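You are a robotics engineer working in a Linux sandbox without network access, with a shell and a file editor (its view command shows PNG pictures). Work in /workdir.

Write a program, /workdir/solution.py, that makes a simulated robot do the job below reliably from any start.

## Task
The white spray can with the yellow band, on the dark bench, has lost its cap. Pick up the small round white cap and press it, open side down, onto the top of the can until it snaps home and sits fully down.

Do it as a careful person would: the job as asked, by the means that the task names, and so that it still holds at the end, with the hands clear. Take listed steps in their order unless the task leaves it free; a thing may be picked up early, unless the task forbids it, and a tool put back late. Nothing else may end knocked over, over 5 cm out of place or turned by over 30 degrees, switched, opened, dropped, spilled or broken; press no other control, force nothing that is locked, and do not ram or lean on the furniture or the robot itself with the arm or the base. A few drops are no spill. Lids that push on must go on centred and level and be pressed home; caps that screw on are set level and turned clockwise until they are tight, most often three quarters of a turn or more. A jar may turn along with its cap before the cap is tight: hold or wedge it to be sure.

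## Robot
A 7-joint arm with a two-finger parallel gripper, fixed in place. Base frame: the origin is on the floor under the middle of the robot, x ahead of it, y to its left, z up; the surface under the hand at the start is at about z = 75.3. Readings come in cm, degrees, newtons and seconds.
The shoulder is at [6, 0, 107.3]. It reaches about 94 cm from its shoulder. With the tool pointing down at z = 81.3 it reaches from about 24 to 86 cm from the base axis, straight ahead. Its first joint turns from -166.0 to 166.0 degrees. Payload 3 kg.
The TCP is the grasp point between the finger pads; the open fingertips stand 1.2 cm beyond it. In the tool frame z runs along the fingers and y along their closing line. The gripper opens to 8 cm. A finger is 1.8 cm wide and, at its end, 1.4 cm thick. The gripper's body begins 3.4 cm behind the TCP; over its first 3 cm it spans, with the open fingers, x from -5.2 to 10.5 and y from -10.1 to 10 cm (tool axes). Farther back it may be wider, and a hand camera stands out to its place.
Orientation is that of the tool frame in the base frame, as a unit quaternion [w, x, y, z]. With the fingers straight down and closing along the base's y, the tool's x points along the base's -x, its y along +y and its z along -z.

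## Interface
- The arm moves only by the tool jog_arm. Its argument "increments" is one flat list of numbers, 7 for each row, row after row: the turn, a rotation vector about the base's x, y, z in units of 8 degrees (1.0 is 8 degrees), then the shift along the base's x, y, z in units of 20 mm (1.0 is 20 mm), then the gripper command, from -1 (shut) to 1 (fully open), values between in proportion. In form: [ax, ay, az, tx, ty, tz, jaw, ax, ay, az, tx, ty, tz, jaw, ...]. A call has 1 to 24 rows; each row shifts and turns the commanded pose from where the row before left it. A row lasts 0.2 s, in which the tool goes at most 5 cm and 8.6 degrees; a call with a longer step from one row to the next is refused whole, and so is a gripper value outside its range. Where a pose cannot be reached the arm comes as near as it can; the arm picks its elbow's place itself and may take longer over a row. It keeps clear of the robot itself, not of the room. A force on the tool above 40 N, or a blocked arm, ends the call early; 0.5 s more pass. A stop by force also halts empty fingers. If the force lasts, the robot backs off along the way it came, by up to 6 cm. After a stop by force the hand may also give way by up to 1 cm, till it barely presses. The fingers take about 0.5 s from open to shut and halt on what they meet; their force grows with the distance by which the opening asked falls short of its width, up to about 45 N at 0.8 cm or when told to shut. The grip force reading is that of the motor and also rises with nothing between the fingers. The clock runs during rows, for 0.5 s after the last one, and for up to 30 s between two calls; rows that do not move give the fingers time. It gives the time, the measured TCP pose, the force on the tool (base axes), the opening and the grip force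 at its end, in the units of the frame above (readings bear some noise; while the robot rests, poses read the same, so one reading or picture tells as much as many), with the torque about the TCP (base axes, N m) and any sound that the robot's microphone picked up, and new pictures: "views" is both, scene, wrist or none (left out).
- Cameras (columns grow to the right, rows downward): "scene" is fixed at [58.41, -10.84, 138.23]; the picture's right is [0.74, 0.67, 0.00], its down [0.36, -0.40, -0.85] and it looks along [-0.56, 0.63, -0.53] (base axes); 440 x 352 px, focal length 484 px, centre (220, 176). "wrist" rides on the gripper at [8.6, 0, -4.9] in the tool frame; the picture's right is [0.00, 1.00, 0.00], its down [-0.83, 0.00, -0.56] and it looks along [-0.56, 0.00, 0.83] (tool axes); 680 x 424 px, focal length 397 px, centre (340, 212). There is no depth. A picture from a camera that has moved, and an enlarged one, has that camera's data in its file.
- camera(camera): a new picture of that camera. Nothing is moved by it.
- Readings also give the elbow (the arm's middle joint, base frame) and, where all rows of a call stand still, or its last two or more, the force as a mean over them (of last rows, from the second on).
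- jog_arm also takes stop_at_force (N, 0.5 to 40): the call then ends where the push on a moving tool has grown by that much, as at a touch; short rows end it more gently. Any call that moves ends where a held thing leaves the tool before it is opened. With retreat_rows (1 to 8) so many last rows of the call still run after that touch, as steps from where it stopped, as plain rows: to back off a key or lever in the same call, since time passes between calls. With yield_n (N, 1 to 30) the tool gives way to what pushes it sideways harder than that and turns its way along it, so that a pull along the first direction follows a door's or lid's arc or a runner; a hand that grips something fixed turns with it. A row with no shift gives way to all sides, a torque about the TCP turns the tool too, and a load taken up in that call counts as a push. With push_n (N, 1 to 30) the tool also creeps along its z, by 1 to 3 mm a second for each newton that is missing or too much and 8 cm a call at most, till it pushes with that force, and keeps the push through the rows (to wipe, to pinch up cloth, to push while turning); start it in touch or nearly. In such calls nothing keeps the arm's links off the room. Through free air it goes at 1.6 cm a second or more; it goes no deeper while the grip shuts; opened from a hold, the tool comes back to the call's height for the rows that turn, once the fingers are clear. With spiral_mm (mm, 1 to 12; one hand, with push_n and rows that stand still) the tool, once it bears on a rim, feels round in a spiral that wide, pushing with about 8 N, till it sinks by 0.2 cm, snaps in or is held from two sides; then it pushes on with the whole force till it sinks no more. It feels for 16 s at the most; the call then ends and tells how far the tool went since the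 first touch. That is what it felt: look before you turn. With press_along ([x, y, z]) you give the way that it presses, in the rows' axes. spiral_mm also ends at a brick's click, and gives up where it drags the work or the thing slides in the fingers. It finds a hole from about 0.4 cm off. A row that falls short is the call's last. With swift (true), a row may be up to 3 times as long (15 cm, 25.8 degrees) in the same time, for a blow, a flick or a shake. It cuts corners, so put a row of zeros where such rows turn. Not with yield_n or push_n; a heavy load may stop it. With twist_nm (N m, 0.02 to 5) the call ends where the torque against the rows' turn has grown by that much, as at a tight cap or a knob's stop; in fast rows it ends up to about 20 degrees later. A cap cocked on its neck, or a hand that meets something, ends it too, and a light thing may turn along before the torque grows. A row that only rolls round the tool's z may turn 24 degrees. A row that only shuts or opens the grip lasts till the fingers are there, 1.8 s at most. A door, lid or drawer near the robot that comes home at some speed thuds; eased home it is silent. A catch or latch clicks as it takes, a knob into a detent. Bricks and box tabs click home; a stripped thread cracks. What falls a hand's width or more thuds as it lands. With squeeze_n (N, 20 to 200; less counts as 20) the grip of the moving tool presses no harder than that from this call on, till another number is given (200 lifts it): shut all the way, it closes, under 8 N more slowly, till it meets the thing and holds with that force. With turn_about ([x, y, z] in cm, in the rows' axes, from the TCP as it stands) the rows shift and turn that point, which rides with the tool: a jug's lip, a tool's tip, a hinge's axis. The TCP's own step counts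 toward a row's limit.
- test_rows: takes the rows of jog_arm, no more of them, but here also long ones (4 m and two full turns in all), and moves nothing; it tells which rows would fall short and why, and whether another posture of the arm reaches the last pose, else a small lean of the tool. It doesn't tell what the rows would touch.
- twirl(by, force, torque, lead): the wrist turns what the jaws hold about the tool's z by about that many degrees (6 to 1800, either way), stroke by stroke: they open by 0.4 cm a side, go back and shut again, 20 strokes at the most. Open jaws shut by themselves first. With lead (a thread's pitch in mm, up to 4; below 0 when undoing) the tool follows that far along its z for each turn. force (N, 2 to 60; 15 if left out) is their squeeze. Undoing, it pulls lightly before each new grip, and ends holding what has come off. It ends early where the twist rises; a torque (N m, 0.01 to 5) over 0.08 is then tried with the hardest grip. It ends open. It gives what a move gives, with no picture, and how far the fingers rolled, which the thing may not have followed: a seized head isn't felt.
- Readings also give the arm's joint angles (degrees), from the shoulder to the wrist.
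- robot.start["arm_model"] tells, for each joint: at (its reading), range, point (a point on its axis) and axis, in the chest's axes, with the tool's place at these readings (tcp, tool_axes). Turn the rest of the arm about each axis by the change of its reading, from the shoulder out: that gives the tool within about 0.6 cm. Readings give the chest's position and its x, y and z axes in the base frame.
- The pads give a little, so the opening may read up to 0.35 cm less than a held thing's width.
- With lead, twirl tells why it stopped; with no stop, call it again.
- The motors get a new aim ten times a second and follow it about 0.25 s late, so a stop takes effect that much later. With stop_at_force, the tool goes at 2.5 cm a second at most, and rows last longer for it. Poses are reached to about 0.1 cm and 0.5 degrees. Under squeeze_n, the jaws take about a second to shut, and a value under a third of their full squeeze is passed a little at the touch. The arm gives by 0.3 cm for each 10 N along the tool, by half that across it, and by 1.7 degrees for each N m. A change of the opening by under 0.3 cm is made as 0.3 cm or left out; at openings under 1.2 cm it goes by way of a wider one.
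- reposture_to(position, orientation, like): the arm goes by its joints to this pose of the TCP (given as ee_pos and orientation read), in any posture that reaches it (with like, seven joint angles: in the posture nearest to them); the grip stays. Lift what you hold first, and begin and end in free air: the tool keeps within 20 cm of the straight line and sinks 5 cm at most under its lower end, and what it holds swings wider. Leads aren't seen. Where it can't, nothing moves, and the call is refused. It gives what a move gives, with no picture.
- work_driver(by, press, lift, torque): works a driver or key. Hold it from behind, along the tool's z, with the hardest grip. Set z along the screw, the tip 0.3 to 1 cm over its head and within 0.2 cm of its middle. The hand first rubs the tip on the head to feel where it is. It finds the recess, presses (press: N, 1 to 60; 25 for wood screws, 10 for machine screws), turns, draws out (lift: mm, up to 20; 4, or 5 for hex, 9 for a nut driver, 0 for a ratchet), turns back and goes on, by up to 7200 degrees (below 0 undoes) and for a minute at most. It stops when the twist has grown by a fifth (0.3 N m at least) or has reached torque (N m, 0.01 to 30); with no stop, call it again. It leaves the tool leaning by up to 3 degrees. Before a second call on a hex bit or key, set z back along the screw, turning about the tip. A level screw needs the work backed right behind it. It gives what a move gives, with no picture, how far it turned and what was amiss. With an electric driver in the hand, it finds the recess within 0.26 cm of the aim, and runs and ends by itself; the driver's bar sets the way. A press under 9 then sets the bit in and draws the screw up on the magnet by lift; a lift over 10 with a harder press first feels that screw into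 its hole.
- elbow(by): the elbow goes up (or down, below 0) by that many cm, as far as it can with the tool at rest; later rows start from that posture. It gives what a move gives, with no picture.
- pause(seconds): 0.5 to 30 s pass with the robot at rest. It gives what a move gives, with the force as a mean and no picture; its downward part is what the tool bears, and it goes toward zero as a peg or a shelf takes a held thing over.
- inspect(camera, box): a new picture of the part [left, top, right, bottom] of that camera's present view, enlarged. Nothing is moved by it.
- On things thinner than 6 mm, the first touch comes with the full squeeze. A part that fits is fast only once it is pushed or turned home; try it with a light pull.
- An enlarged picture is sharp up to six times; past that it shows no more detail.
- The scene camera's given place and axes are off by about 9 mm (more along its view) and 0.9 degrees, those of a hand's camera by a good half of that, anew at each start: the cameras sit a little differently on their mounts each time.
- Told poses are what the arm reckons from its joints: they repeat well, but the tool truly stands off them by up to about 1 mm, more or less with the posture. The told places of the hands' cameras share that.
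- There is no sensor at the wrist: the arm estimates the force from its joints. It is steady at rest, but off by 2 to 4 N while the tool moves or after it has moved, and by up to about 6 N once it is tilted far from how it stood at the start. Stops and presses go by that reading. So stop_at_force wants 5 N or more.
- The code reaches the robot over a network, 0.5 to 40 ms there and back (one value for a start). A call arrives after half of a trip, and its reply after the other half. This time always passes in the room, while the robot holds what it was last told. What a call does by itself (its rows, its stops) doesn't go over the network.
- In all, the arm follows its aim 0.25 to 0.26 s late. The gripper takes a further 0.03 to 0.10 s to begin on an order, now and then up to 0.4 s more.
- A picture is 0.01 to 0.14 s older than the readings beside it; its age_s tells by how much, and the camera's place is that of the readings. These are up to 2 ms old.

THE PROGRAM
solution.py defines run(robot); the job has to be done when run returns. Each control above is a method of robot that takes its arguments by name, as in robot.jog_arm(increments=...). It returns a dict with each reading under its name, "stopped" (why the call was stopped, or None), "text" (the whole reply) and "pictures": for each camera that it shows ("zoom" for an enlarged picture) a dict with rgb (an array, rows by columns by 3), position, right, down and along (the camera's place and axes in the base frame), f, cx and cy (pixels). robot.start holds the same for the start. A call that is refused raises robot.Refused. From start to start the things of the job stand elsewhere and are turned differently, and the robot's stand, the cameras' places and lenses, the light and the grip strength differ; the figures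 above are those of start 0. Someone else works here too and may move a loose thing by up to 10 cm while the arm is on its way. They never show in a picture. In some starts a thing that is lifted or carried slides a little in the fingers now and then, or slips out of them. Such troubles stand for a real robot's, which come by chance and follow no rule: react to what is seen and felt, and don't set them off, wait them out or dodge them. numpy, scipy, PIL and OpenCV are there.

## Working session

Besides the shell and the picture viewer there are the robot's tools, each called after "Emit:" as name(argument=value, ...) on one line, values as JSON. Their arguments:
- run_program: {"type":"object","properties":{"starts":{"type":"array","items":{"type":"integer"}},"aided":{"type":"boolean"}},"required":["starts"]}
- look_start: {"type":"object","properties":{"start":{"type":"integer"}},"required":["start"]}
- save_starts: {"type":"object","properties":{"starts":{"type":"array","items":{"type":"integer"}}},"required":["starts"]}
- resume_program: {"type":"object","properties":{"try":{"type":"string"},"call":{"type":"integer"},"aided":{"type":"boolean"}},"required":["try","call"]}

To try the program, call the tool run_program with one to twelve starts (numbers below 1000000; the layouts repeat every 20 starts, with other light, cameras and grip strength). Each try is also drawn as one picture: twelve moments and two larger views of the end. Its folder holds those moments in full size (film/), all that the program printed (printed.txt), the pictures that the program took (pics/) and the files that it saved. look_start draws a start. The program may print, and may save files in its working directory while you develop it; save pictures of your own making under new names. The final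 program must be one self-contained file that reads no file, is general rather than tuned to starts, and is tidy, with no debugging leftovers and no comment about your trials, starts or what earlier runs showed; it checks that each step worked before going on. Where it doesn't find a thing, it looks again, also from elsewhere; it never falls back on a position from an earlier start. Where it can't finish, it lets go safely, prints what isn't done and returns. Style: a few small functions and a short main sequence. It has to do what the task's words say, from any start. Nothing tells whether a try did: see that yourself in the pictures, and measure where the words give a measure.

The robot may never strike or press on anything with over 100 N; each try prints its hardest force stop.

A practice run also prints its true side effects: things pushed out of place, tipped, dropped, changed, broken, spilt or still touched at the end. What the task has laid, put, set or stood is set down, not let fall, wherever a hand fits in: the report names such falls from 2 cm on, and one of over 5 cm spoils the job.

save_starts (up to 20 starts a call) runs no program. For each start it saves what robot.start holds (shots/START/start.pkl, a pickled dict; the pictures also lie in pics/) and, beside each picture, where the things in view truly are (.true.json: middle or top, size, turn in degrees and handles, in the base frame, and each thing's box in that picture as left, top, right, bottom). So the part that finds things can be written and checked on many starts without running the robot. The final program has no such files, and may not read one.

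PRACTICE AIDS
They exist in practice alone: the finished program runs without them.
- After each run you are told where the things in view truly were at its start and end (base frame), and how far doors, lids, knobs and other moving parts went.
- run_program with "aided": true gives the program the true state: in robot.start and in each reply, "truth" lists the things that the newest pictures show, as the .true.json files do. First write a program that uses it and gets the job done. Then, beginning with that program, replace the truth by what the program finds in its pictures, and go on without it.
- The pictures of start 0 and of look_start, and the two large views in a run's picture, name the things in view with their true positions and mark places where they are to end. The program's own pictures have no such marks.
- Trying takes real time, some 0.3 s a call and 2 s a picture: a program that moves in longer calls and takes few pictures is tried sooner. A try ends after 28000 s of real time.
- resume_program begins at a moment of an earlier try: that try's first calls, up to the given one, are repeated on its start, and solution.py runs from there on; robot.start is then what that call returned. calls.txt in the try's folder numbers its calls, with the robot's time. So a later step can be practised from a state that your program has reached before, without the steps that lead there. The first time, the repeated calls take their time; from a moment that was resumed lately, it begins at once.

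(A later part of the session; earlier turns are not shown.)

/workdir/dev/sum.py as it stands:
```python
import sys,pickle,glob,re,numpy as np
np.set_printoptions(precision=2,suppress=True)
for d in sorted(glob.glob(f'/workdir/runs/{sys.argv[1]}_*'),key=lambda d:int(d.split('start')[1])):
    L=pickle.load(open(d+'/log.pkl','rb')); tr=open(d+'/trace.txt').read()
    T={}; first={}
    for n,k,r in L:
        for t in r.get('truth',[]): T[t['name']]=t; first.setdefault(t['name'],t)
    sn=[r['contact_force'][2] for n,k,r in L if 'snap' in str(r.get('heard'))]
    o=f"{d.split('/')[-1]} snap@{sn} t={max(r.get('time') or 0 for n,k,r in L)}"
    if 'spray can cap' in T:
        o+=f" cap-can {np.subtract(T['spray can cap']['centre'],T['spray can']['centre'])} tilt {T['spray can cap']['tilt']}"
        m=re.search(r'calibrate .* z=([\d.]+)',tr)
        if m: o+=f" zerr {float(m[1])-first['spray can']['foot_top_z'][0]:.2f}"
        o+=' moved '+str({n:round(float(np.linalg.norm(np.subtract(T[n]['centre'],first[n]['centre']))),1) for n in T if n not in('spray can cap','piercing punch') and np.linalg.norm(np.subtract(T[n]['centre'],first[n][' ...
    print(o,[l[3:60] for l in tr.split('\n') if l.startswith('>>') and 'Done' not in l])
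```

Emit:
run_program(starts=[5,8,10,13,19], aided=true)

```text
start 5: the program ran to its end; ended at 44 s after 41 calls; force stops 0; side effects: none; picture: runs/007_start5/film.png
truly, at the start (base frame, cm): spray can middle [41.7, -5.8, 82.2], turned -75.0 degrees
truly, at the end (base frame, cm): spray can middle [41.8, -5.9, 82.2], turned -76.0 degrees; spray can cap middle [41.8, -5.9, 89.6], turned -47.0 degrees; cotton rag middle [62.9, 6.0, 74.6], its own corners [[55.7, -4.3, 74.6], [73.2, -1.1, 74.6], [69.8, 16.3, 74.6], [52.7, 13.1, 74.6]], 100% lying open; counting tray middle [62.8, 24.1, 76.2], turned 0.0 degrees
Done: the cap has snapped home and sits fully down on the can.

start 8: the program ran to its end; ended at 40 s after 40 calls; force stops 0; side effects: none; picture: runs/007_start8/film.png
truly, at the start (base frame, cm): spray can middle [50.9, 27.8, 82.3], turned -141.0 degrees; piercing punch middle [40.2, 55.2, 86.5], turned 151.0 degrees; piercing punch middle [48.9, 54.2, 86.5], turned -5.0 degrees; piercing punch middle [31.4, 55.2, 86.5], turned -10.0 degrees; piercing punch middle [58.1, 53.6, 86.5], turned -46.0 degrees; spray can cap middle [64.7, 23.6, 76.9], turned -5.0 degrees; counting tray middle [64.7, 23.6, 76.3], turned -5.0 degrees; piercing punch middle [66.8, 52.1, 86.5], turned -45.0 degrees
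truly, at the end (base frame, cm): spray can middle [50.9, 27.8, 82.3], turned -141.0 degrees; spray can cap middle [50.9, 27.8, 89.7], turned 5.0 degrees; counting tray middle [64.7, 23.6, 76.3], turned -5.0 degrees; piercing punch middle [48.9, 54.2, 86.5], turned -5.0 degrees; piercing punch middle [58.1, 53.6, 86.5], turned -46.0 degrees; piercing punch middle [66.8, 52.1, 86.5], turned -45.0 degrees; cotton rag middle [63.2, 5.6, 74.7], its own corners [[55.2, -4.1, 74.7], [72.9, -2.4, 74.7], [71.1, 15.3, 74.7], [53.7, 13.6, 74.7]], 100% lying open; mug middle [83.6, 8.9, 79.3], turned -5.0 degrees
Done: the cap has snapped home and sits fully down on the can.

start 10: the program ran to its end; ended at 43 s after 41 calls; force stops 0; side effects: none; picture: runs/007_start10/film.png
truly, at the start (base frame, cm): spray can middle [16.6, 38.0, 83.3], turned 93.0 degrees; cotton rag middle [37.3, 53.4, 75.7], its own corners [[39.8, 41.0, 75.7], [49.7, 55.8, 75.7], [34.8, 65.6, 75.7], [25.1, 51.0, 75.7]], 100% lying open; spray can cap middle [24.3, 65.9, 77.9], turned 46.0 degrees; counting tray middle [24.3, 65.9, 77.4], turned 46.0 degrees; mug middle [47.6, 71.3, 80.4], turned 46.0 degrees
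truly, at the end (base frame, cm): spray can middle [16.6, 37.9, 83.3], turned 94.0 degrees; spray can cap middle [16.6, 37.9, 90.8], turned 18.0 degrees; cotton rag middle [37.3, 53.4, 75.7], its own corners [[39.8, 41.0, 75.7], [49.7, 55.8, 75.7], [34.8, 65.6, 75.7], [25.1, 51.0, 75.7]], 100% lying open; counting tray middle [24.3, 65.9, 77.4], turned 46.0 degrees
Done: the cap has snapped home and sits fully down on the can.

start 13: the program ran to its end; ended at 56 s after 44 calls; force stops 0; side effects: none; picture: runs/007_start13/film.png
truly, at the start (base frame, cm): spray can middle [32.2, 35.9, 83.4], turned 16.0 degrees; piercing punch middle [-11.1, 61.1, 87.6], turned 39.0 degrees; piercing punch middle [-5.3, 67.6, 87.6], turned -160.0 degrees
truly, at the end (base frame, cm): spray can middle [32.3, 36.0, 83.4], turned 16.0 degrees; spray can cap middle [32.3, 36.0, 90.9], turned 16.0 degrees; cotton rag middle [47.0, 52.1, 75.8], its own corners [[49.0, 39.7, 75.8], [59.5, 54.0, 75.8], [45.0, 64.4, 75.8], [34.8, 50.2, 75.8]], 100% lying open; counting tray middle [34.6, 65.1, 77.5], turned 44.0 degrees
Done: the cap has snapped home and sits fully down on the can.

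start 19: the program ran to its end; ended at 42 s after 41 calls; force stops 0; side effects: none; picture: runs/007_start19/film.png
truly, at the start (base frame, cm): spray can middle [18.9, 60.8, 83.0], turned -68.0 degrees; cotton rag middle [41.9, 55.5, 75.4], its own corners [[43.3, 42.9, 75.4], [54.5, 56.7, 75.4], [40.6, 67.8, 75.4], [29.6, 54.2, 75.4]], 100% lying open
truly, at the end (base frame, cm): spray can middle [18.9, 60.8, 83.0], turned -68.0 degrees; spray can cap middle [18.9, 60.8, 90.4], turned 41.0 degrees; counting tray middle [30.2, 69.1, 77.0], turned 41.0 degrees; piercing punch middle [-2.7, 79.3, 87.2], turned 40.0 degrees; piercing punch middle [4.2, 85.4, 87.2], turned 0.0 degrees; cotton rag middle [41.9, 55.5, 75.4], its own corners [[43.3, 42.9, 75.4], [54.5, 56.7, 75.4], [40.6, 67.8, 75.4], [29.6, 54.2, 75.4]], 100% lying open; piercing punch middle [-15.7, 67.5, 87.2], turned 36.0 degrees; mug middle [53.9, 72.3, 80.0], turned 41.0 degrees
Done: the cap has snapped home and sits fully down on the can.
```

```bash
cd /workdir; python3 dev/sum.py 007
```

```text
007_start5 snap@[17.5] t=43.7 cap-can [0.  0.  7.4] tilt 0 zerr -0.13 moved {} []
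007_start8 snap@[12.4] t=40.3 cap-can [0.  0.  7.4] tilt 0 zerr 0.01 moved {} []
007_start10 snap@[22.7] t=43.2 cap-can [0.  0.  7.5] tilt 0 zerr -0.09 moved {} []
007_start13 snap@[14.9] t=56.2 cap-can [0.  0.  7.5] tilt 0 zerr -0.06 moved {} []
007_start19 snap@[12.1] t=42.2 cap-can [0.  0.  7.4] tilt 0 zerr -0.08 moved {} []
```

```bash
cd /workdir; grep -v "^#.*wrist\|^#.*scene" runs/007_start13/trace.txt | cut -c1-130 | grep -v "^#[0-2]\?[0-9] jog"; for s in 5 8 10 19; do echo $s; grep "  = " runs/007_start$s/trace.txt | grep -v "find_can" | cut -c5-130; done
```

```text
  = find_can [32.11 35.01 80.88] [0. 0. 1.] 0.96
  = find_can [31.45 35.71 82.57] [0. 0. 1.] 0.74
  = find_can [31.44 35.74 82.52] [0. 0. 1.] 0.74
  = find_can [31.47 36.17 82.62] [0. 0. 1.] 0.74
  = find_can [31.37 35.84 82.34] [0. 0. 1.] 0.77
  = find_can [32.07 35.19 82.7 ] [0. 0. 1.] 0.69
  = find_can [32.24 36.02 82.14] [0. 0. 1.] 0.75
  = find_can [32.23 36.   82.15] [0. 0. 1.] 0.75
  = find_can [32.27 36.06 82.19] [0. 0. 1.] 0.82
  = find_can [32.23 35.97 82.22] [0. 0. 1.] 0.67
  = calibrate [-0.49  0.42  0.69] [ 0.13  0.04 -0.27] [32.25 36.   82.19] z=75.64
  = shows_hollow 0.5268201689295638
  = find_cap [50.71 26.4  77.21] [ 0.42 -0.69 -0.59] 0.84
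  = find_cap None
  = shows_hollow 0.024795234194081056
  = find_cap [34.68 65.12 78.34] [-0.01 -0.01  1.  ] 0.98
  = shows_hollow 0.022576041848617667
  = find_cap [34.7  65.3  78.03] [-0.01 -0.01  1.  ] 0.99
  = find_can None
  = find_tray_rim [34.73 65.34] [15.9 12. ]
#18 test every row is in reach
  = choose_pose grasp the cap [34.7  65.3  78.83] yaw 81 lean -0 room 0.89 mug [57.4  68.72 80.51]
  = find_can None
  = find_tray_rim [34.64 65.22] [15.8 11.8]
  = see_held_cap True [0.09 0.09 0.88] [ 0.02  0.01 -1.  ] 0.97
  = find_can [32.26 36.   82.14] [0. 0. 1.] 0.77
  = see_held_cap True [0.07 0.07 0.89] [ 0.02  0.   -1.  ] 0.99
#30 jog [] t=45.1 p=[32.41, 36.1, 95.61] F=[0.4, -0.2, 1.2] w=5.94 
  = see_held_cap True [0.08 0.08 0.9 ] [ 0.02  0.   -1.  ] 0.99
#32 jog [8] t=46.9 p=[32.43, 36.07, 92.71] F=[1.4, -0.1, 2.2] w=5.94 
#33 jog [] t=47.6 p=[32.32, 36.08, 92.5] F=[0.5, -0.2, 1.7] w=5.94 
#34 jog [] t=48.3 p=[32.42, 35.97, 92.31] F=[-0.1, -0.1, 1.4] w=5.94 
#35 jog [] t=49.0 p=[32.34, 36.08, 92.12] F=[-0.6, -1.3, 1.2] w=5.94 
#36 jog [] t=49.7 p=[32.38, 36.0, 91.95] F=[0.7, -0.7, 1.2] w=5.94 
#37 jog [] t=50.4 p=[32.4, 36.02, 91.91] F=[0.7, -2.0, 5.1] w=5.94 
#38 jog [] t=51.1 p=[32.41, 36.06, 91.87] F=[0.4, -1.3, 7.8] w=5.94 
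#39 jog [] t=51.8 p=[32.42, 36.12, 91.81] F=[-1.6, -1.9, 12.9] w=5.94 
#40 jog [] t=52.5 p=[32.42, 36.12, 91.77] F=[-0.3, -3.7, 14.9] w=5.94 {heard: snap}
#41 jog [] t=53.4 p=[32.31, 36.04, 91.76] F=[1.4, -0.3, 1.0] w=5.94 
#42 jog [30] t=54.7 p=[32.34, 36.05, 91.76] F=[0.7, -0.1, 0.5] w=8.01 
#43 jog [] t=56.2 p=[32.33, 36.02, 98.86] F=[-1.3, -0.2, -0.4] w=8.01 
>> Done: the cap has snapped home and sits fully down on the can.
5
calibrate [ 0.12 -0.05 -1.07] [0.04 0.07 0.1 ] [41.79 -5.81 80.92] z=74.37
shows_hollow 0.02748309298830422
find_cap [62.73 23.76 76.58] [0.06 0.13 0.99] 0.96
shows_hollow 0.01948561802280996
find_cap [62.79 24.2  76.7 ] [0. 0. 1.] 0.97
find_tray_rim [62.79 24.19] [11.9 15.9]
choose_pose grasp the cap [62.79 24.2  77.5 ] yaw 38 lean -0 room 0.83 mug [81.83 11.29 78.99]
find_tray_rim [62.78 24.13] [11.8 15.9]
see_held_cap True [ 0.04 -0.01  0.66] [ 0.02  0.   -1.  ] 0.99
see_held_cap True [-0.   -0.01  0.64] [ 0.01  0.   -1.  ] 0.94
see_held_cap True [0.03 0.   0.65] [ 0.02  0.   -1.  ] 0.96
8
calibrate [ 0.05  0.22 -0.45] [-0.24  0.1  -0.03] [50.92 27.66 81.16] z=74.61
shows_hollow 0.05298660106362486
find_cap [65.7  24.29 76.64] [0. 0. 1.] 0.98
shows_hollow 0.028356298990532224
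find_cap [64.65 23.44 76.85] [0.01 0.01 1.  ] 0.97
find_tray_rim [64.61 23.42] [11.9 15.8]
choose_pose grasp the cap [64.65 23.44 77.65] yaw 22 lean -0 room 0.53 mug [82.34  8.71 79.08]
find_tray_rim [64.62 23.43] [11.9 15.8]
see_held_cap True [-0.16  0.04  0.7 ] [-0.03  0.01 -1.  ] 0.98
see_held_cap True [-0.17  0.03  0.71] [ 0.    0.01 -1.  ] 1.00
see_held_cap True [-0.15  0.02  0.67] [ 0.01  0.01 -1.  ] 0.99
10
calibrate [-0.32 -0.28 -0.45] [ 0.15 -0.04  0.09] [16.57 38.   82.06] z=75.51
shows_hollow 0.021248482631161712
find_cap [24.39 64.74 76.61] [0.   0.01 1.  ] 0.99
shows_hollow 0.022972375618464883
find_cap [24.28 65.89 77.7 ] [0.   0.02 1.  ] 0.98
find_tray_rim [24.2  65.77] [15.6 11.7]
choose_pose grasp the cap [24.28 65.89 78.5 ] yaw -256 lean -0 room 1.15 mug [46.87 70.48 79.83]
find_tray_rim [24.29 65.86] [15.7 11.7]
see_held_cap True [-0.11  0.06  0.54] [-0.   -0.01 -1.  ] 0.98
see_held_cap True [-0.1   0.05  0.53] [ 0.01 -0.   -1.  ] 1.00
see_held_cap True [-0.1   0.04  0.57] [ 0.01 -0.   -1.  ] 1.00
19
calibrate [ 0.16 -0.07  0.13] [ 0.13  0.04 -0.07] [18.9  60.85 81.77] z=75.22
shows_hollow 0.030496287447851527
find_cap [30.59 67.93 78.07] [-0. -0.  1.] 0.96
shows_hollow 0.026524891266463613
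find_cap [30.25 68.97 77.42] [0.   0.01 1.  ] 0.99
find_tray_rim [30.18 68.89] [15.7 11.8]
choose_pose grasp the cap [30.25 68.97 78.22] yaw 78 lean -0 room 0.71 mug [53.11 71.34 79.6 ]
find_tray_rim [30.3  69.19] [15.8 11.9]
see_held_cap True [-0.04  0.03  0.62] [ 0.01 -0.   -1.  ] 0.95
see_held_cap True [-0.01  0.    0.61] [ 0.01  0.   -1.  ] 0.95
see_held_cap True [-0.04 -0.01  0.61] [ 0.01 -0.   -1.  ] 0.98
```

```bash
cd /workdir && cat dev/main.py
```

```text
"""Put the white cap on the spray can and press it until it snaps home.

Lengths are in cm, angles in degrees, forces in N. Can, cap and mug are found as cylinders
whose outline is fitted to the edges in a picture. The cap's axis points to its closed end.
"""
from collections import namedtuple
from itertools import product

import cv2
import numpy as np
from scipy.ndimage import map_coordinates
from scipy.optimize import least_squares
from scipy.spatial.distance import cdist
from scipy.spatial.transform import Rotation

Shape = namedtuple("Shape", "radius height")
Sighting = namedtuple("Sighting", "centre axis support")

CAN = Shape(3.09, 13.1)  # without the nozzle
CAP = Shape(2.895, 3.68)
MUG = Shape(3.9, 9.5)
NOZZLE_HEIGHT = 2.4
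TRAY_HEIGHT = 3.5
BENCH_Z = 75.3  # a first guess; the can tells the true height

UP = np.array([0.0, 0.0, 1.0])
SEAT = (CAN.height / 2 + 0.25 + CAP.height / 2) * UP  # from the can's middle to the fitted cap's
SHOULDER = np.array([6.0, 0.0, 107.3])
HOVER = 25.5  # height of the tool over the bench for looking and travelling
FINGERTIP = 1.2
OPENING = 7.0
SQUEEZE = 30
PRESS_FORCE = 30
LEAN_RANGE = (-30, 60)  # within it, a hand at the cap's height clears the bench
ATTEMPTS = 14


class Setback(Exception):
    """A step did not work."""


# ---------------------------------------------------------------- geometry

def unit(v):
    return v / (np.linalg.norm(v, axis=-1, keepdims=True) + 1e-9)


def at_height(point, z):
    return np.array([point[0], point[1], z])


def apart(a, b):
    """Horizontal distance."""
    return np.linalg.norm((a - b)[..., :2], axis=-1)


def wrap(angle):
    return (angle + 180) % 360 - 180


def heading(yaw):
    return np.array([np.cos(np.radians(yaw)), np.sin(np.radians(yaw)), 0.0])


def yaw_of(direction):
    return np.degrees(np.arctan2(direction[1], direction[0]))


def bearing(point):
    return yaw_of(point - SHOULDER)


def facing(yaw, lean=0, roll=0):
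    """Fingers down and the wrist camera looking towards yaw; a lean above 0 raises the camera."""
    return Rotation.from_euler("ZYX", [yaw, 180 + lean, roll], degrees=True)


def wrist_twist(position, rotation):
    """Roughly how far the last joint is from the middle of its range."""
    return wrap(yaw_of(rotation.apply([0, 1, 0])) - bearing(position) - 135)


def righting_lean(axis_in_tool):
    """The lean of the hand at which a cap that is held like this is upright."""
    return np.degrees(np.arctan2(axis_in_tool[0], -axis_in_tool[2]))


def box(*spans, step=1.5):
    """Points that fill a box."""
    return np.array(list(product(*[np.linspace(a, b, int((b - a) / step) + 2) for a, b in spans])))


# ---------------------------------------------------------------- seeing

class View:
    """A picture and its camera; mount is a shift and a turn that correct the camera, in its own axes."""

    def __init__(self, picture, mount=np.zeros(6)):
        axes = np.array([picture[name] for name in ("right", "down", "along")], float)
        self.eye = picture["position"] + mount[:3] @ axes
        self.axes = Rotation.from_rotvec(mount[3:] @ axes).apply(axes)
        self.f, self.middle = picture["f"], np.array([picture["cx"], picture["cy"]]) - 0.5
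        self.rgb = cv2.GaussianBlur(np.asarray(picture["rgb"], np.float32), (0, 0), 0.8)
        self.grain = np.median(np.linalg.norm(np.diff(self.rgb, axis=1), axis=2))
        hue, saturation, self.value = cv2.split(cv2.cvtColor(self.rgb, cv2.COLOR_RGB2HSV))
        self.yellow = (abs(hue - 45) < 15) & (saturation > 0.6) & (self.value > 40)
        self.pale = (saturation < 0.4) & (self.value > 95)

    def project(self, points):
        local = (points - self.eye) @ self.axes.T
        return self.middle + self.f * local[..., :2] / np.maximum(local[..., 2:], 1.0)

    def shows(self, pixels):
        return np.all((pixels > 2) & (pixels < np.array(self.value.shape[::-1]) - 3), axis=-1)

    def scale(self, point):
        """Pixels per cm."""
        return self.f / max((point - self.eye) @ self.axes[2], 5.0)

    def area(self, pixels):
        """Mask of the convex hull of these pixels."""
        hull = cv2.convexHull(np.round(pixels).astype(np.int32))
        return cv2.fillConvexPoly(np.zeros(self.value.shape, np.uint8), hull, 1) > 0


def sample(layer, pixels, mode="constant"):
    return map_coordinates(np.asarray(layer, np.float32), [pixels[..., 1], pixels[..., 0]], order=1, mode=mode)


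def outline(view, shape, centre, axis=UP):
    """Pixels and normals along a cylinder's near rim (48), far rim (24) and two sides (12 each)."""
    part = np.repeat([0, 1, 2], [48, 24, 24])[:, None]
    around = np.r_[np.linspace(-0.98, 0.98, 48), np.linspace(-0.95, 0.95, 24), [-1] * 12, [1] * 12][:, None]
    along = np.r_[[0.5] * 48, [-0.5] * 24, np.tile(np.linspace(-0.44, 0.44, 12), 2)][:, None]
    to_eye = view.eye - centre[..., None, :]
    rise = to_eye @ axis[:, None]
    aside = to_eye - rise * axis
    arc = np.arccos(shape.radius / np.maximum(np.linalg.norm(aside, axis=-1, keepdims=True), shape.radius))
    angle = around * np.where((part == 0) & (abs(rise) > shape.height / 2), np.pi, arc)
    spokes = np.cos(angle) * unit(aside) + np.sin(angle) * np.cross(axis, unit(aside))
    points = centre[..., None, :] + shape.radius * spokes + np.copysign(shape.height, rise) * along * axis
    pixels = view.project(points)
    tangents = view.project(points + 0.01 * np.where(part == 2, axis, np.cross(axis, spokes))) - pixels
    return pixels, unit(tangents)[..., ::-1] * [1, -1]


def nearest_edges(view, pixels, normals, reach):
    """How far along each normal the likeliest edge lies, and how clear it is, from 0 to 1."""
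    steps = 0.25 * np.arange(-int(4 * reach) - 3, int(4 * reach) + 4)
    lines = pixels[:, None] + steps[:, None] * normals[:, None]
    colours = np.stack([sample(view.rgb[..., c], lines, "nearest") for c in range(3)], axis=-1)
    slope = np.linalg.norm(colours[:, 4:] - colours[:, :-4], axis=-1)
    floor = np.maximum(np.maximum(slope[:, 2:], slope[:, :-2]), 2 + 2 * view.grain)
    clarity = (slope[:, 1:-1] >= floor) * slope[:, 1:-1] / (slope[:, 1:-1] + 15)
    best = np.argmax(clarity * np.exp(-0.5 * (steps[3:-3] / reach) ** 2), axis=1)
    return steps[3:-3][best], clarity[np.arange(len(best)), best] * view.shows(pixels)


def fit(view, shape, centre, axis=UP, may_tilt=False):
    """Draw a guessed cylinder onto the picture's edges. Support is the share of its outline that they bear out."""
    scale = view.scale(centre)

    def pose(q):
        return centre + q[:3], unit(axis + q[3:] / shape.radius) if may_tilt else axis

    def misfit(q):
        gaps = np.sum((outline(view, shape, *pose(q))[0] - pixels) * normals, axis=1) - offsets
        return np.r_[gaps * np.sqrt(clarity), 0.1 * q]

    q = np.zeros(6 if may_tilt else 3)
    for reach in np.geomspace(max(0.7 * scale, 4), max(0.1 * scale, 2), 5):
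        pixels, normals = outline(view, shape, *pose(q))
        offsets, clarity = nearest_edges(view, pixels, normals, reach)
        q = least_squares(misfit, q, loss="cauchy", f_scale=reach / 5, max_nfev=8).x
    pixels, normals = outline(view, shape, *pose(q))
    on_edge = nearest_edges(view, pixels, normals, max(0.07 * scale, 1))[1] > 0
    return Sighting(*pose(q), on_edge.sum() / max(view.shows(pixels).sum(), 50))


def candidates(view, shape, z, mask, axes=(UP,), count=3):
    """The places at height z, in reach and within the mask, and the axes whose outline best matches the picture."""
    grid = np.mgrid[-50:100:0.6, -90:90:0.6, 0:1].reshape(3, -1).T + z * UP
    grid = grid[(abs(apart(grid, SHOULDER) - 57) < 35) & (sample(mask, view.project(grid)) > 0.5)]
    if not len(grid):
        return
    tone = np.log(view.rgb + 25)
    field = np.sum((cv2.Sobel(tone, -1, 1, 0) + 1j * cv2.Sobel(tone, -1, 0, 1)) ** 2, axis=2)
    field /= abs(field) + 0.15
    blur = 0.2 * view.scale(np.median(grid, axis=0))
    real, imaginary = (cv2.GaussianBlur(np.float32(part), (0, 0), blur) for part in (field.real, field.imag))

    def match(centres, axis):
        pixels, normals = outline(view, shape, centres, axis)
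        wanted = (normals @ [1, 1j]) ** 2
        return np.mean(sample(real, pixels) * wanted.real + sample(imaginary, pixels) * wanted.imag, axis=1)

    batches = np.array_split(grid, len(grid) // 1000 + 1)
    scores = np.array([np.concatenate([match(batch, axis) for batch in batches]) for axis in axes])
    for _ in range(count):
        which, where = np.unravel_index(scores.argmax(), scores.shape)
        yield grid[where], axes[which]
        scores[np.ix_(abs(np.dot(axes, axes[which])) > 0.8, apart(grid, grid[where]) < 2)] = -1


def best_of(sightings, support):
    return max((s for s in sightings if s.support > support), key=lambda s: s.support, default=None)


def find_standing(view, shape, bench):
    z = bench.z + shape.height / 2
    fits = [fit(view, shape, centre) for centre, _ in candidates(view, shape, z, view.pale)]
    return [s for s in fits if abs(s.centre[2] - z) < 4]


def find_can(view, bench):
    """The pale cylinder of the can's size that has a yellow band round its foot."""
    def banded(can):
        front = yaw_of(view.eye - can.centre)
        band = [can.centre + CAN.radius * heading(front + a) - 4.8 * UP for a in range(-50, 51, 10)]
        return sample(view.yellow, view.project(np.array(band))).mean() > 0.3

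    return best_of(filter(banded, find_standing(view, CAN, bench)), 0.6)


def shows_hollow(view, centre, axis):
    """Whether the cap's end on this side is the open one: the closed end is evenly bright."""
    across = np.linalg.svd([axis])[2][1:]
    disc = box((-1, 1), (-1, 1), step=0.05)
    disc = disc[np.linalg.norm(disc, axis=1) < 0.88] @ across * CAP.radius
    pixels = view.project(centre + axis * CAP.height / 2 + disc)
    tones = sample(view.value, pixels, "nearest")[sample(view.yellow, pixels) == 0]
    return np.ptp(np.percentile(tones, [8, 97])) / np.median(tones)


def find_cap(view, bench):
    """The cap in any attitude on the bench, or else on top of the can."""
    mask = view.pale & ~view.area(outline(view, CAN, bench.can)[0])
    tipped = [heading(a) for a in range(0, 180, 15)] + [unit(UP + heading(a)) for a in range(0, 360, 30)]
    on_can = bench.can + SEAT
    searches = (candidates(view, CAP, bench.z + 2.1, mask),
                candidates(view, CAP, bench.z + 3.3, mask, tipped, 5),
                [(on_can + shift, UP) for shift in box((-0.6, 0.6), (-0.6, 0.6), (0, 0.3))])
    found = []
    for guesses in searches:
        for centre, axis in guesses:
            cap = fit(view, CAP, centre, axis, may_tilt=True)
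            if np.linalg.norm(cap.centre - centre) < 0.06 * np.linalg.norm(view.eye - centre):
                found.append(cap)
        if best_of(found, 0.88):
            break
    cap = best_of(found, 0.62)
    if cap is None:
        return None
    near_end = cap.axis * np.sign(cap.axis @ (view.eye - cap.centre))
    return cap._replace(axis=-near_end if shows_hollow(view, cap.centre, near_end) > 0.15 else near_end)


def find_tray_rim(view, bench):
    """Points along the rim of the yellow tray, if it is in view."""
    can_area = view.area(outline(view, Shape(CAN.radius + 0.5, CAN.height + 1), bench.can)[0])
    count, labels, stats, _ = cv2.connectedComponentsWithStats(np.uint8(view.yellow & ~can_area))
    if count < 2:
        return None
    inside = view.area(np.argwhere(labels == 1 + stats[1:, cv2.CC_STAT_AREA].argmax())[:, ::-1])
    grid = np.mgrid[-40:40:0.15, -40:40:0.15, 0:1].reshape(3, -1).T + at_height(view.eye, bench.z)
    for height in (0, TRAY_HEIGHT):
        grid = grid[sample(inside, view.project(grid + height * UP)) > 0.5]
    if not 150 < len(grid) * 0.15 ** 2 < 220:
        return None
    middle, size, angle = cv2.minAreaRect(np.float32(grid[:, :2]))
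    corners = cv2.boxPoints((middle, (size[0] - 0.3, size[1] - 0.3), angle))
    return np.linspace(corners, np.roll(corners, 1, axis=0), 40).reshape(-1, 2)


# ---------------------------------------------------------------- the bench and the hand

class Bench:
    """Where the bench's top and the things on it were last seen."""

    FINGER = np.r_[box((-1, 1), (3, OPENING / 2 + 1.6), (-0.8, FINGERTIP), step=0.5),
                   box((-1.1, 1.1), (3, OPENING / 2 + 2.8), (-3.4, -1.2), step=0.7)]
    HAND = np.r_[FINGER, FINGER * [1, -1, 1], box((-5.3, 5.3), (-10.3, 10.3), (-10, -3.4)),
                 box((5, 10.5), (-2.5, 2.5), (-10, -3.4)), box((-5, 5), (-5, 5), (-26, -10), step=2.5)]

    def __init__(self):
        self.z, self.can, self.cap, self.mug, self.tray = BENCH_Z, None, None, None, None

    def survey(self, view):
        can, mug = find_can(view, self), best_of(find_standing(view, MUG, self), 0.6)
        if can:
            self.can = at_height(can.centre, self.can[2])
        if mug and apart(mug.centre, self.can) > 6:
            self.mug = mug.centre
        tray = find_tray_rim(view, self)
        if tray is not None:
            self.tray = tray

    def clearance(self, position, rotation):
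        """The room, beyond a margin, between the hand in this pose and the can, the mug and the tray."""
        posts = [(*self.can[:2], CAN.radius + 1, CAN.height + NOZZLE_HEIGHT)] if apart(position, self.can) > 3 else []
        posts += [] if self.mug is None else [(*self.mug[:2], 2 * MUG.radius, MUG.height + 1)]
        posts += [] if self.tray is None else [(*point, 0.4, TRAY_HEIGHT) for point in self.tray]
        posts = np.reshape(posts, (-1, 4))
        along = rotation.apply(UP)
        to_elbow = SHOULDER + 30 * UP - position
        wrist = position - 20.7 * along + 8.8 * unit(to_elbow - (to_elbow @ along) * along)
        points = np.r_[position + rotation.apply(self.HAND), wrist + box((-7, 7), (-7, 7), (-5.5, 0), step=3)]
        beside = cdist(points[:, :2], posts[:, :2]) - posts[:, 2]
        return np.maximum(beside, points[:, 2:] - self.z - posts[:, 3]).min(initial=10)


class Hand:
    """The robot's controls, with the commanded pose kept track of."""

    def __init__(self, robot):
        self.robot, self.reply, self.jaw = robot, robot.start, 1.0
        self.aim = self.position, self.rotation
        self.mount = np.zeros(6)
        self.load = None  # the held cap, in the tool's frame
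        self.snapped = False

    @property
    def position(self):
        return np.array(self.reply["ee_pos"], float)

    @property
    def rotation(self):
        return Rotation.from_quat(np.roll(self.reply["orientation"], -1))

    @property
    def holding(self):
        return self.load is not None and abs(self.reply["width"] - 2 * CAP.radius) < 0.6

    def row(self, shift, turn):
        return [float(v) for v in (*turn / 8, *shift / 2, self.jaw)]

    def jog(self, shift, turn=np.zeros(3), rows=1, **options):
        """Shift and turn the tool in equal rows. Returns why it ended early, if it did."""
        self.aim = self.aim[0] + shift, Rotation.from_rotvec(turn, degrees=True) * self.aim[1]
        for done in range(0, rows, 24):
            increments = self.row(shift / rows, turn / rows) * min(24, rows - done)
            self.reply = self.robot.jog_arm(increments=increments, **options)
            self.snapped |= "snap" in str(self.reply.get("heard"))
            if self.reply["stopped"] or "out of reach" in self.reply["text"]:
                self.aim = self.position, self.rotation
                if "left the tool" in self.reply["text"]:
                    self.grip(OPENING)
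                    raise Setback("the cap slipped out of the fingers")
                return self.reply["stopped"] or "a pose was out of reach"
        return None

    def way_to(self, position, rotation):
        """The shifts and turns that lead to a pose without winding the wrist past its limit."""
        poses = [self.aim, (position, rotation)]
        if abs(wrist_twist(*poses[0]) - wrist_twist(*poses[1])) > 150:
            halfway = (self.aim[0] + position) / 2
            poses.insert(1, (halfway, facing(bearing(halfway) + 45)))
        return [(b[0] - a[0], (b[1] * a[1].inv()).as_rotvec(degrees=True)) for a, b in zip(poses, poses[1:])]

    def move(self, position, rotation=None, step=3.0, **options):
        for shift, turn in self.way_to(position, self.aim[1] if rotation is None else rotation):
            rows = int(max(np.linalg.norm(shift) / step, np.linalg.norm(turn) / 8)) + 1
            trouble = self.jog(shift, turn, rows, **options)
            if trouble:
                raise Setback(trouble)

    def travel(self, position, rotation):
        """Go straight up first, then across."""
        if self.position[2] < position[2] - 4:
            self.move(at_height(self.aim[0], position[2] - 4))
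        self.move(position, rotation)

    def reaches(self, position, rotation, z):
        """Whether the arm can come down to this pose from height z."""
        way = self.way_to(at_height(position, z), rotation) + [((position[2] - z) * UP, np.zeros(3))]
        increments = [value for shift, turn in way for value in self.row(shift, turn)]
        return "every row is in reach" in self.robot.test_rows(increments=increments)["text"]

    def grip(self, opening):
        self.jaw, self.load = opening / 4 - 1, None
        self.jog(np.zeros(3), rows=3, squeeze_n=SQUEEZE)

    def carries(self, cap):
        """Note where the cap sits in the fingers."""
        to_tool = self.rotation.inv()
        self.load = cap._replace(centre=to_tool.apply(cap.centre - self.position), axis=to_tool.apply(cap.axis))

    def picture(self, camera):
        return self.robot.camera(camera=camera)["pictures"][camera]

    def look(self):
        return View(self.picture("wrist"), self.mount)


# ---------------------------------------------------------------- finding things

def places_to_look(hand, bench, find, last_seen):
    """Where the thing was last seen, where the scene camera shows it, then all over the bench."""
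    if last_seen is not None:
        yield last_seen
    middle = bearing(hand.position if bench.can is None else bench.can)
    for turn, reach in [(0, 44), (30, 44), (-30, 44), (-30, 68), (0, 68), (30, 68), (60, 44), (0, 36), (-60, 44)]:
        hint = find(View(hand.picture("scene")), bench)
        if hint and (last_seen is None or apart(hint.centre, last_seen) > 3):
            last_seen = hint.centre
            yield last_seen
        yield SHOULDER + reach * heading(np.clip(middle + turn, -110, 110))


def locate(hand, bench, find, last_seen, name, stand_off=0):
    """Bring the wrist camera over a thing. Returns the sighting and the view."""
    for place in places_to_look(hand, bench, find, last_seen):
        for _ in range(3):
            post = SHOULDER + np.clip(apart(place, SHOULDER) - stand_off, 30, 72) * heading(bearing(place))
            hand.travel(at_height(post, bench.z + HOVER), facing(bearing(place)))
            view = hand.look()
            seen = find(view, bench)
            if seen is None:
                break
            if apart(seen.centre, place) < 2.5:
                return seen, view
            place = seen.centre
    raise Setback(f"the {name} is nowhere to be seen")


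def calibrate(hand, bench):
    """Find how the wrist camera truly sits, such that the can shows in one place from all sides."""
    can = locate(hand, bench, find_can, bench.can, "can")[0].centre
    bench.can, pictures = can, [hand.picture("wrist")]
    for turn, roll, distance in ((-40, -15, 10), (0, 25, 16), (50, -15, 10)):
        rotation = facing(bearing(can) + turn, 0, roll)
        hand.move(can + CAN.height / 2 * UP - distance * rotation.apply(UP), rotation)
        pictures.append(hand.picture("wrist"))
    mount, stiffness = np.zeros(6), np.repeat([0.1, 7.0], 3)
    for _ in range(2):
        rows, seen = [np.c_[np.zeros((6, 3)), np.diag(stiffness)]], [-stiffness * mount]
        for view in (View(picture, mount) for picture in pictures):
            sighting = find_can(view, bench)
            if sighting is None:
                raise Setback("the can went out of sight")
            rows.append(np.c_[np.eye(3), -view.axes.T, -np.cross(view.axes, sighting.centre - view.eye).T])
            seen.append(sighting.centre)
        solution, misfit = np.linalg.lstsq(np.vstack(rows), np.concatenate(seen), rcond=None)[:2]
        mount = mount + solution[3:]
    if misfit[0] > 0.2:
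        raise Setback("the views of the can disagree")
    hand.mount, bench.can, bench.z = mount, solution[:3], solution[2] - CAN.height / 2


def see_held_cap(hand, view):
    """Measure the cap in the fingers, where it may have slid. Returns whether it is held well enough to be pressed on."""
    centre, axis = hand.load.centre, hand.load.axis
    if abs(righting_lean(axis)) > 20:
        return False
    fits = []
    for turn, down, aside in product((0, 18, -18), (0, 0.9), (0, 0.7, -0.7)):
        turned = Rotation.from_euler("y", turn, degrees=True).apply(axis)
        guess = hand.position + hand.rotation.apply(centre + [aside, 0, down])
        fits.append(fit(view, CAP, guess, hand.rotation.apply(turned), may_tilt=True))
        if fits[-1].support > 0.85:
            break
    cap = best_of(fits, 0.7)
    if cap is None:
        return False
    hand.carries(cap)
    return abs(righting_lean(hand.load.axis)) < 12 and abs(hand.load.centre[0]) < 0.7 and hand.load.centre[2] < 2


# ---------------------------------------------------------------- handling the cap

def choose_pose(hand, bench, options, purpose):
    """The cheapest of some (cost, position, rotation) that has room and is in reach."""
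    rooms = np.array([bench.clearance(position, rotation) for _, position, rotation in options])
    costs = np.array([option[0] for option in options]) - 15 * np.minimum(rooms, 0.8)
    for index in [i for i in np.argsort(costs) if rooms[i] > 0][:40]:
        if hand.reaches(*options[index][1:], bench.z + HOVER - 4):
            return options[index][1:]
    raise Setback(f"there is no room to {purpose}")


def grasps(cap, bench):
    """Grasps across the cap's diameter; those from which it is soonest upright cost least."""
    ahead = bearing(cap.centre)
    if abs(cap.axis[2]) > 0.99:
        yaws = ahead + np.arange(0, 360, 7.5)
    else:
        yaws = yaw_of(cap.axis) + np.array([0, 180])
    deep = cap.centre[2] + 0.4 + 0.4 * abs(cap.axis[2])
    over_rim = max(deep, bench.z + TRAY_HEIGHT + FINGERTIP + 0.1)
    for yaw, (lean, z) in product(yaws, [(0, deep), (0, over_rim), (-30, deep), (-20, deep), (30, deep)]):
        position, rotation = at_height(cap.centre, z), facing(yaw, lean)
        needed = righting_lean(rotation.inv().apply(cap.axis))
        left = abs(needed - np.clip(needed, *LEAN_RANGE))
        if abs(wrist_twist(position, rotation)) < 145:
            yield left + 30 * (abs(needed) > 10) + 25 * (z - deep) + 0.05 * abs(wrap(yaw - ahead)), position, rotation


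def pick_up(hand, bench):
    cap, view = locate(hand, bench, find_cap, bench.cap, "cap", stand_off=5)
    bench.cap = cap.centre
    bench.survey(view)
    position, rotation = choose_pose(hand, bench, list(grasps(cap, bench)), "grasp the cap")
    hand.grip(OPENING)
    hand.travel(at_height(position, bench.z + HOVER - 4), rotation)
    bench.survey(hand.look())
    if bench.clearance(position, rotation) < -0.3:
        raise Setback("something is in the way of the hand")
    hand.move(position + 5 * UP, step=2)
    near = fit(hand.look(), CAP, cap.centre, cap.axis, may_tilt=True)
    if near.support < 0.55 or np.linalg.norm(near.centre - cap.centre) > 0.8:
        raise Setback("the cap is not where it was seen")
    hand.move(at_height(near.centre, position[2]), step=0.25, stop_at_force=8)
    hand.grip(0)
    hand.carries(near)
    if not hand.holding:
        hand.grip(OPENING)
        raise Setback("the fingers missed the cap")
    hand.move(at_height(hand.aim[0], bench.z + HOVER - 4))


def set_down(hand, bench):
    """Stand the held cap on a free part of the bench, as near to upright as the hand can turn it."""
    needed = righting_lean(hand.load.axis)
    lean = np.clip(needed, *LEAN_RANGE)
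    if not (abs(needed - lean) < 35 or abs(abs(needed - lean) - 90) < 15):
        lean = np.clip((needed + 45) % 90 - 45, *LEAN_RANGE)
    tilt = np.radians(needed - lean)
    height = CAP.radius * abs(np.sin(tilt)) + CAP.height / 2 * abs(np.cos(tilt))
    middle = bearing(bench.cap if bench.tray is None else at_height(bench.tray.mean(axis=0), 0))
    options = []
    for reach, aside, turn in product(range(38, 57, 3), range(-12, 13, 3), (0, -25, 25, -50, 50)):
        spot = at_height(SHOULDER + reach * heading(middle) + aside * heading(middle + 90), bench.z + height)
        if bench.clearance(spot, facing(middle + turn, -20)) > 0.5:
            rotation = facing(middle + turn, lean)
            cost = abs(aside) + abs(reach - 47) / 2 + abs(turn) / 10
            options.append((cost, spot - rotation.apply(hand.load.centre), rotation))
    position, rotation = choose_pose(hand, bench, options, "set the cap down")
    hand.travel(at_height(position, bench.z + HOVER - 4), rotation)
    hand.move(position + UP, step=2)
    if not hand.jog(-2.2 * UP, rows=15, stop_at_force=6):
        raise Setback("there is nothing under the cap to set it on")
    bench.cap = hand.position + rotation.apply(hand.load.centre)
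    hand.grip(OPENING)
    hand.move(at_height(position, bench.z + HOVER - 4), step=2)


def press(hand, depth):
    """Go straight down in small steps till the cap snaps or the full force is reached, then ease off."""
    line, rest = hand.aim[0], hand.reply["contact_force"][2]
    floor, force, hand.snapped = line[2] - depth, 0, False
    while not hand.snapped and force < PRESS_FORCE and hand.position[2] > floor and hand.aim[0][2] > floor - 2:
        trim = 0.6 * (line - hand.position) * (force < 4)
        if hand.jog(at_height(trim, -0.2)):
            break
        force = hand.reply["contact_force"][2] - rest
    hand.move(at_height(hand.aim[0], hand.position[2] - 0.1), step=0.5)


def put_on(hand, bench):
    """Centre the held cap over the can by sight and press it on. Returns False if it needs a better grip first."""
    if not see_held_cap(hand, hand.look()):
        return False
    can, view = locate(hand, bench, find_can, bench.can, "can")
    bench.can = can.centre
    if not see_held_cap(hand, view):
        return False
    load = hand.load
    rotation = Rotation.from_rotvec(np.cross(hand.aim[1].apply(load.axis), UP)) * hand.aim[1]
    seated = bench.can + SEAT - rotation.apply(load.centre)
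    hand.move(seated + (NOZZLE_HEIGHT + 1.5) * UP, rotation, step=1.5)
    view = hand.look()
    can = fit(view, CAN, bench.can)
    if can.support < 0.45 or apart(can.centre, bench.can) > 0.25:
        raise Setback("the can is not where it was seen")
    if not see_held_cap(hand, view) or np.linalg.norm(hand.load.centre - load.centre) > 0.15:
        raise Setback("the cap has slid in the fingers")
    hand.move(seated + UP, step=0.5, stop_at_force=8)
    press(hand, 1.7)
    if hand.position[2] > seated[2] + 0.6 and not hand.snapped:
        raise Setback("the cap caught on the nozzle")
    bench.cap = bench.can + SEAT
    hand.grip(8)
    hand.move(hand.position + 7 * UP, step=1.5)
    return True


def press_home(hand, bench):
    """Check that the cap is level and down on the can; if it has not snapped yet, press on its top."""
    cap = fit(hand.look(), CAP, bench.cap)
    if cap.support < 0.55 or apart(cap.centre, bench.cap) > 1 or abs(cap.centre[2] - bench.cap[2]) > 0.4:
        raise Setback("the cap does not sit on the can")
    if not hand.snapped:
        hand.grip(0)
        hand.move(cap.centre + (CAP.height / 2 + FINGERTIP + 0.8) * UP, facing(bearing(cap.centre)), step=1)
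        press(hand, 1.5)
        hand.move(hand.position + 5 * UP)
    if not hand.snapped:
        raise Setback("the cap did not snap")


def let_go(hand, bench):
    """Put down what is still held and lift the hand clear."""
    try:
        if hand.holding:
            set_down(hand, bench)
        hand.move(at_height(hand.aim[0], bench.z + HOVER))
    except (Setback, hand.robot.Refused) as trouble:
        print(f"Could not clear away: {trouble}.")


def run(robot):
    hand, bench = Hand(robot), Bench()
    for _ in range(ATTEMPTS):
        try:
            if not hand.mount.any():
                calibrate(hand, bench)
            if not hand.holding:
                pick_up(hand, bench)
            if put_on(hand, bench):
                press_home(hand, bench)
                print("Done: the cap has snapped home and sits fully down on the can.")
                return
            set_down(hand, bench)
        except (Setback, robot.Refused) as trouble:
            print(f"Setback: {trouble}.")
    let_go(hand, bench)
    print("Not done: the cap has not snapped home on the can.")
```

```bash
cd /workdir && cat dev/wrap.py dev/hooks.py dev/sum.py dev/show.py dev/ov.py; ls runs; ls dev
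```

```text
# ---- practice logging (never part of the final file)
import pickle as _pk
_run = run
def _note(*a):
    with open('trace.txt','a') as f: _print(*a,file=f)
_print = print
def print(*a): _note('>>',*a); _print(*a)
class _Log:
    def __init__(s, r): s._r=r; s.start=r.start; s.Refused=r.Refused; s.log=[('start',{},r.start)]
    def __getattr__(s, name):
        f=getattr(s._r,name)
        def g(**kw):
            r=f(**kw); s.log.append((name,kw,r))
            k={a:b for a,b in kw.items() if a!='increments'}
            tr=[(t['name'][-3:],*t['centre'],t['tilt']) for t in r.get('truth',[]) if t['name'].startswith(('spray','count'))]
            ex={a:b for a,b in r.items() if a not in('text','time','ee_pos','orientation','contact_force','ft_torque','width','gripper_force','joint angles','elbow','chest position','chest axes','truth','pictures','mean force') and not a.startswith('joints allow') and b is not None}
            if name in('camera','inspect'): _note(f"#{len(s.log)-1} {kw['camera']} {tr}".replace("'",""))
            elif name=='test_rows': _note(f"#{len(s.log)-1} test {r['text'][:200]}")
            else: _note(f"#{len(s.log)-1} {name[:3]} {list(k.values())} t={r.get('time')} p={r.get('ee_pos')} F={r.get('contact_force')} w={r.get('width')} { {a:str(b)[:70] for a,b in ex.items() if not a.startswith('stopped in')} or ''}".replace("'",""))
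            return r
        return g
def run(robot):
    np.set_printoptions(precision=2,suppress=True)
    L=_Log(robot)
    try: _run(L)
    finally: _pk.dump(L.log,open('log.pkl','wb'))

def _trace(name, fmt=None):
    f=globals()[name]
    def g(*a,**k):
        r=f(*a,**k); _note('  =',name,fmt(r,*a) if fmt else r); return r
    globals()[name]=g
_s=lambda s,*a: None if s is None else f'{s.centre} {s.axis} {s.support:.2f}'
_trace('find_can',_s); _trace('find_cap',_s); _trace('shows_hollow')
_trace('calibrate',lambda r,h,b: f'{h.mount[:3]} {np.degrees(h.mount[3:])} {b.can} z={b.z:.2f}')
_trace('see_held_cap',lambda r,h,v: f'{r} {_s(h.load)}')
_trace('choose_pose',lambda r,h,b,o,p: f'{p} {r[0]} yaw {yaw_of(r[1].apply([0,1,0]))-90:.0f} lean {np.degrees(np.arcsin(r[1].apply([1,0,0])[2])):.0f} room {b.clearance(*r):.2f} mug {b.mug}')
_trace('find_tray_rim',lambda r,*a: None if r is None else f'{r.mean(0)} {np.round(cv2.minAreaRect(np.float32(r))[1],1)}')
import sys,pickle,glob,re,numpy as np
np.set_printoptions(precision=2,suppress=True)
for d in sorted(glob.glob(f'/workdir/runs/{sys.argv[1]}_*'),key=lambda d:int(d.split('start')[1])):
    L=pickle.load(open(d+'/log.pkl','rb')); tr=open(d+'/trace.txt').read()
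    T={}; first={}
    for n,k,r in L:
        for t in r.get('truth',[]): T[t['name']]=t; first.setdefault(t['name'],t)
    sn=[r['contact_force'][2] for n,k,r in L if 'snap' in str(r.get('heard'))]
    o=f"{d.split('/')[-1]} snap@{sn} t={max(r.get('time') or 0 for n,k,r in L)}"
    if 'spray can cap' in T:
        o+=f" cap-can {np.subtract(T['spray can cap']['centre'],T['spray can']['centre'])} tilt {T['spray can cap']['tilt']}"
        m=re.search(r'calibrate .* z=([\d.]+)',tr)
        if m: o+=f" zerr {float(m[1])-first['spray can']['foot_top_z'][0]:.2f}"
        o+=' moved '+str({n:round(float(np.linalg.norm(np.subtract(T[n]['centre'],first[n]['centre']))),1) for n in T if n not in('spray can cap','piercing punch') and np.linalg.norm(np.subtract(T[n]['centre'],first[n]['centre']))>.25})
    print(o,[l[3:60] for l in tr.split('\n') if l.startswith('>>') and 'Done' not in l])
import sys,pickle; sys.path.insert(0,'/workdir/dev')
from ov import *
# usage: show.py cols width run:call[:cam] ...
ims=[]
for a in sys.argv[3:]:
    r,c,*cam=a.split(':'); L=pickle.load(open(f'/workdir/runs/{r}/log.pkl','rb'))
    p=L[int(c)][2]['pictures']; ims.append((p[cam[0]] if cam else list(p.values())[0])['rgb'])
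mont(ims,int(sys.argv[1]),'/workdir/pics/a.png',int(sys.argv[2]))
import numpy as np, cv2
from PIL import Image
def draw(M,pic,items,k=2,shift=0):
    v=M.View(pic,shift); im=cv2.resize(np.ascontiguousarray(pic['rgb']),None,fx=k,fy=k,interpolation=cv2.INTER_CUBIC)
    for sh,s in items:
        px,n=M.outline(v,sh,s.centre,s.axis)
        for p in px: cv2.circle(im,tuple(int(round(x)) for x in ((p+.5)*k-.5)*16),20,(255,0,0),-1,cv2.LINE_AA,4)
    return im
def mont(ims,cols,out,w=None):
    ims=[Image.fromarray(i) for i in ims]
    if w: ims=[i.resize((w,int(i.size[1]*w/i.size[0])),Image.LANCZOS) for i in ims]
    w=max(i.size[0] for i in ims);h=max(i.size[1] for i in ims)
    W=Image.new('RGB',(w*cols,h*((len(ims)+cols-1)//cols)))
    for k,i in enumerate(ims): W.paste(i,(w*(k%cols),h*(k//cols)))
    W.save(out)
002_start0
003_start0
004_start1
004_start10
004_start11
004_start12
004_start2
004_start3
004_start4
004_start5
004_start6
004_start7
004_start8
004_start9
005_start19
006_start5
007_start10
007_start13
007_start19
007_start5
007_start8
base.py
bundle.py
e1.py
e2.py
e3.py
hooks.py
main.py
mont.py
ov.py
show.py
sum.py
t1.py
t2.py
v1.py
vis.py
wrap.py
```

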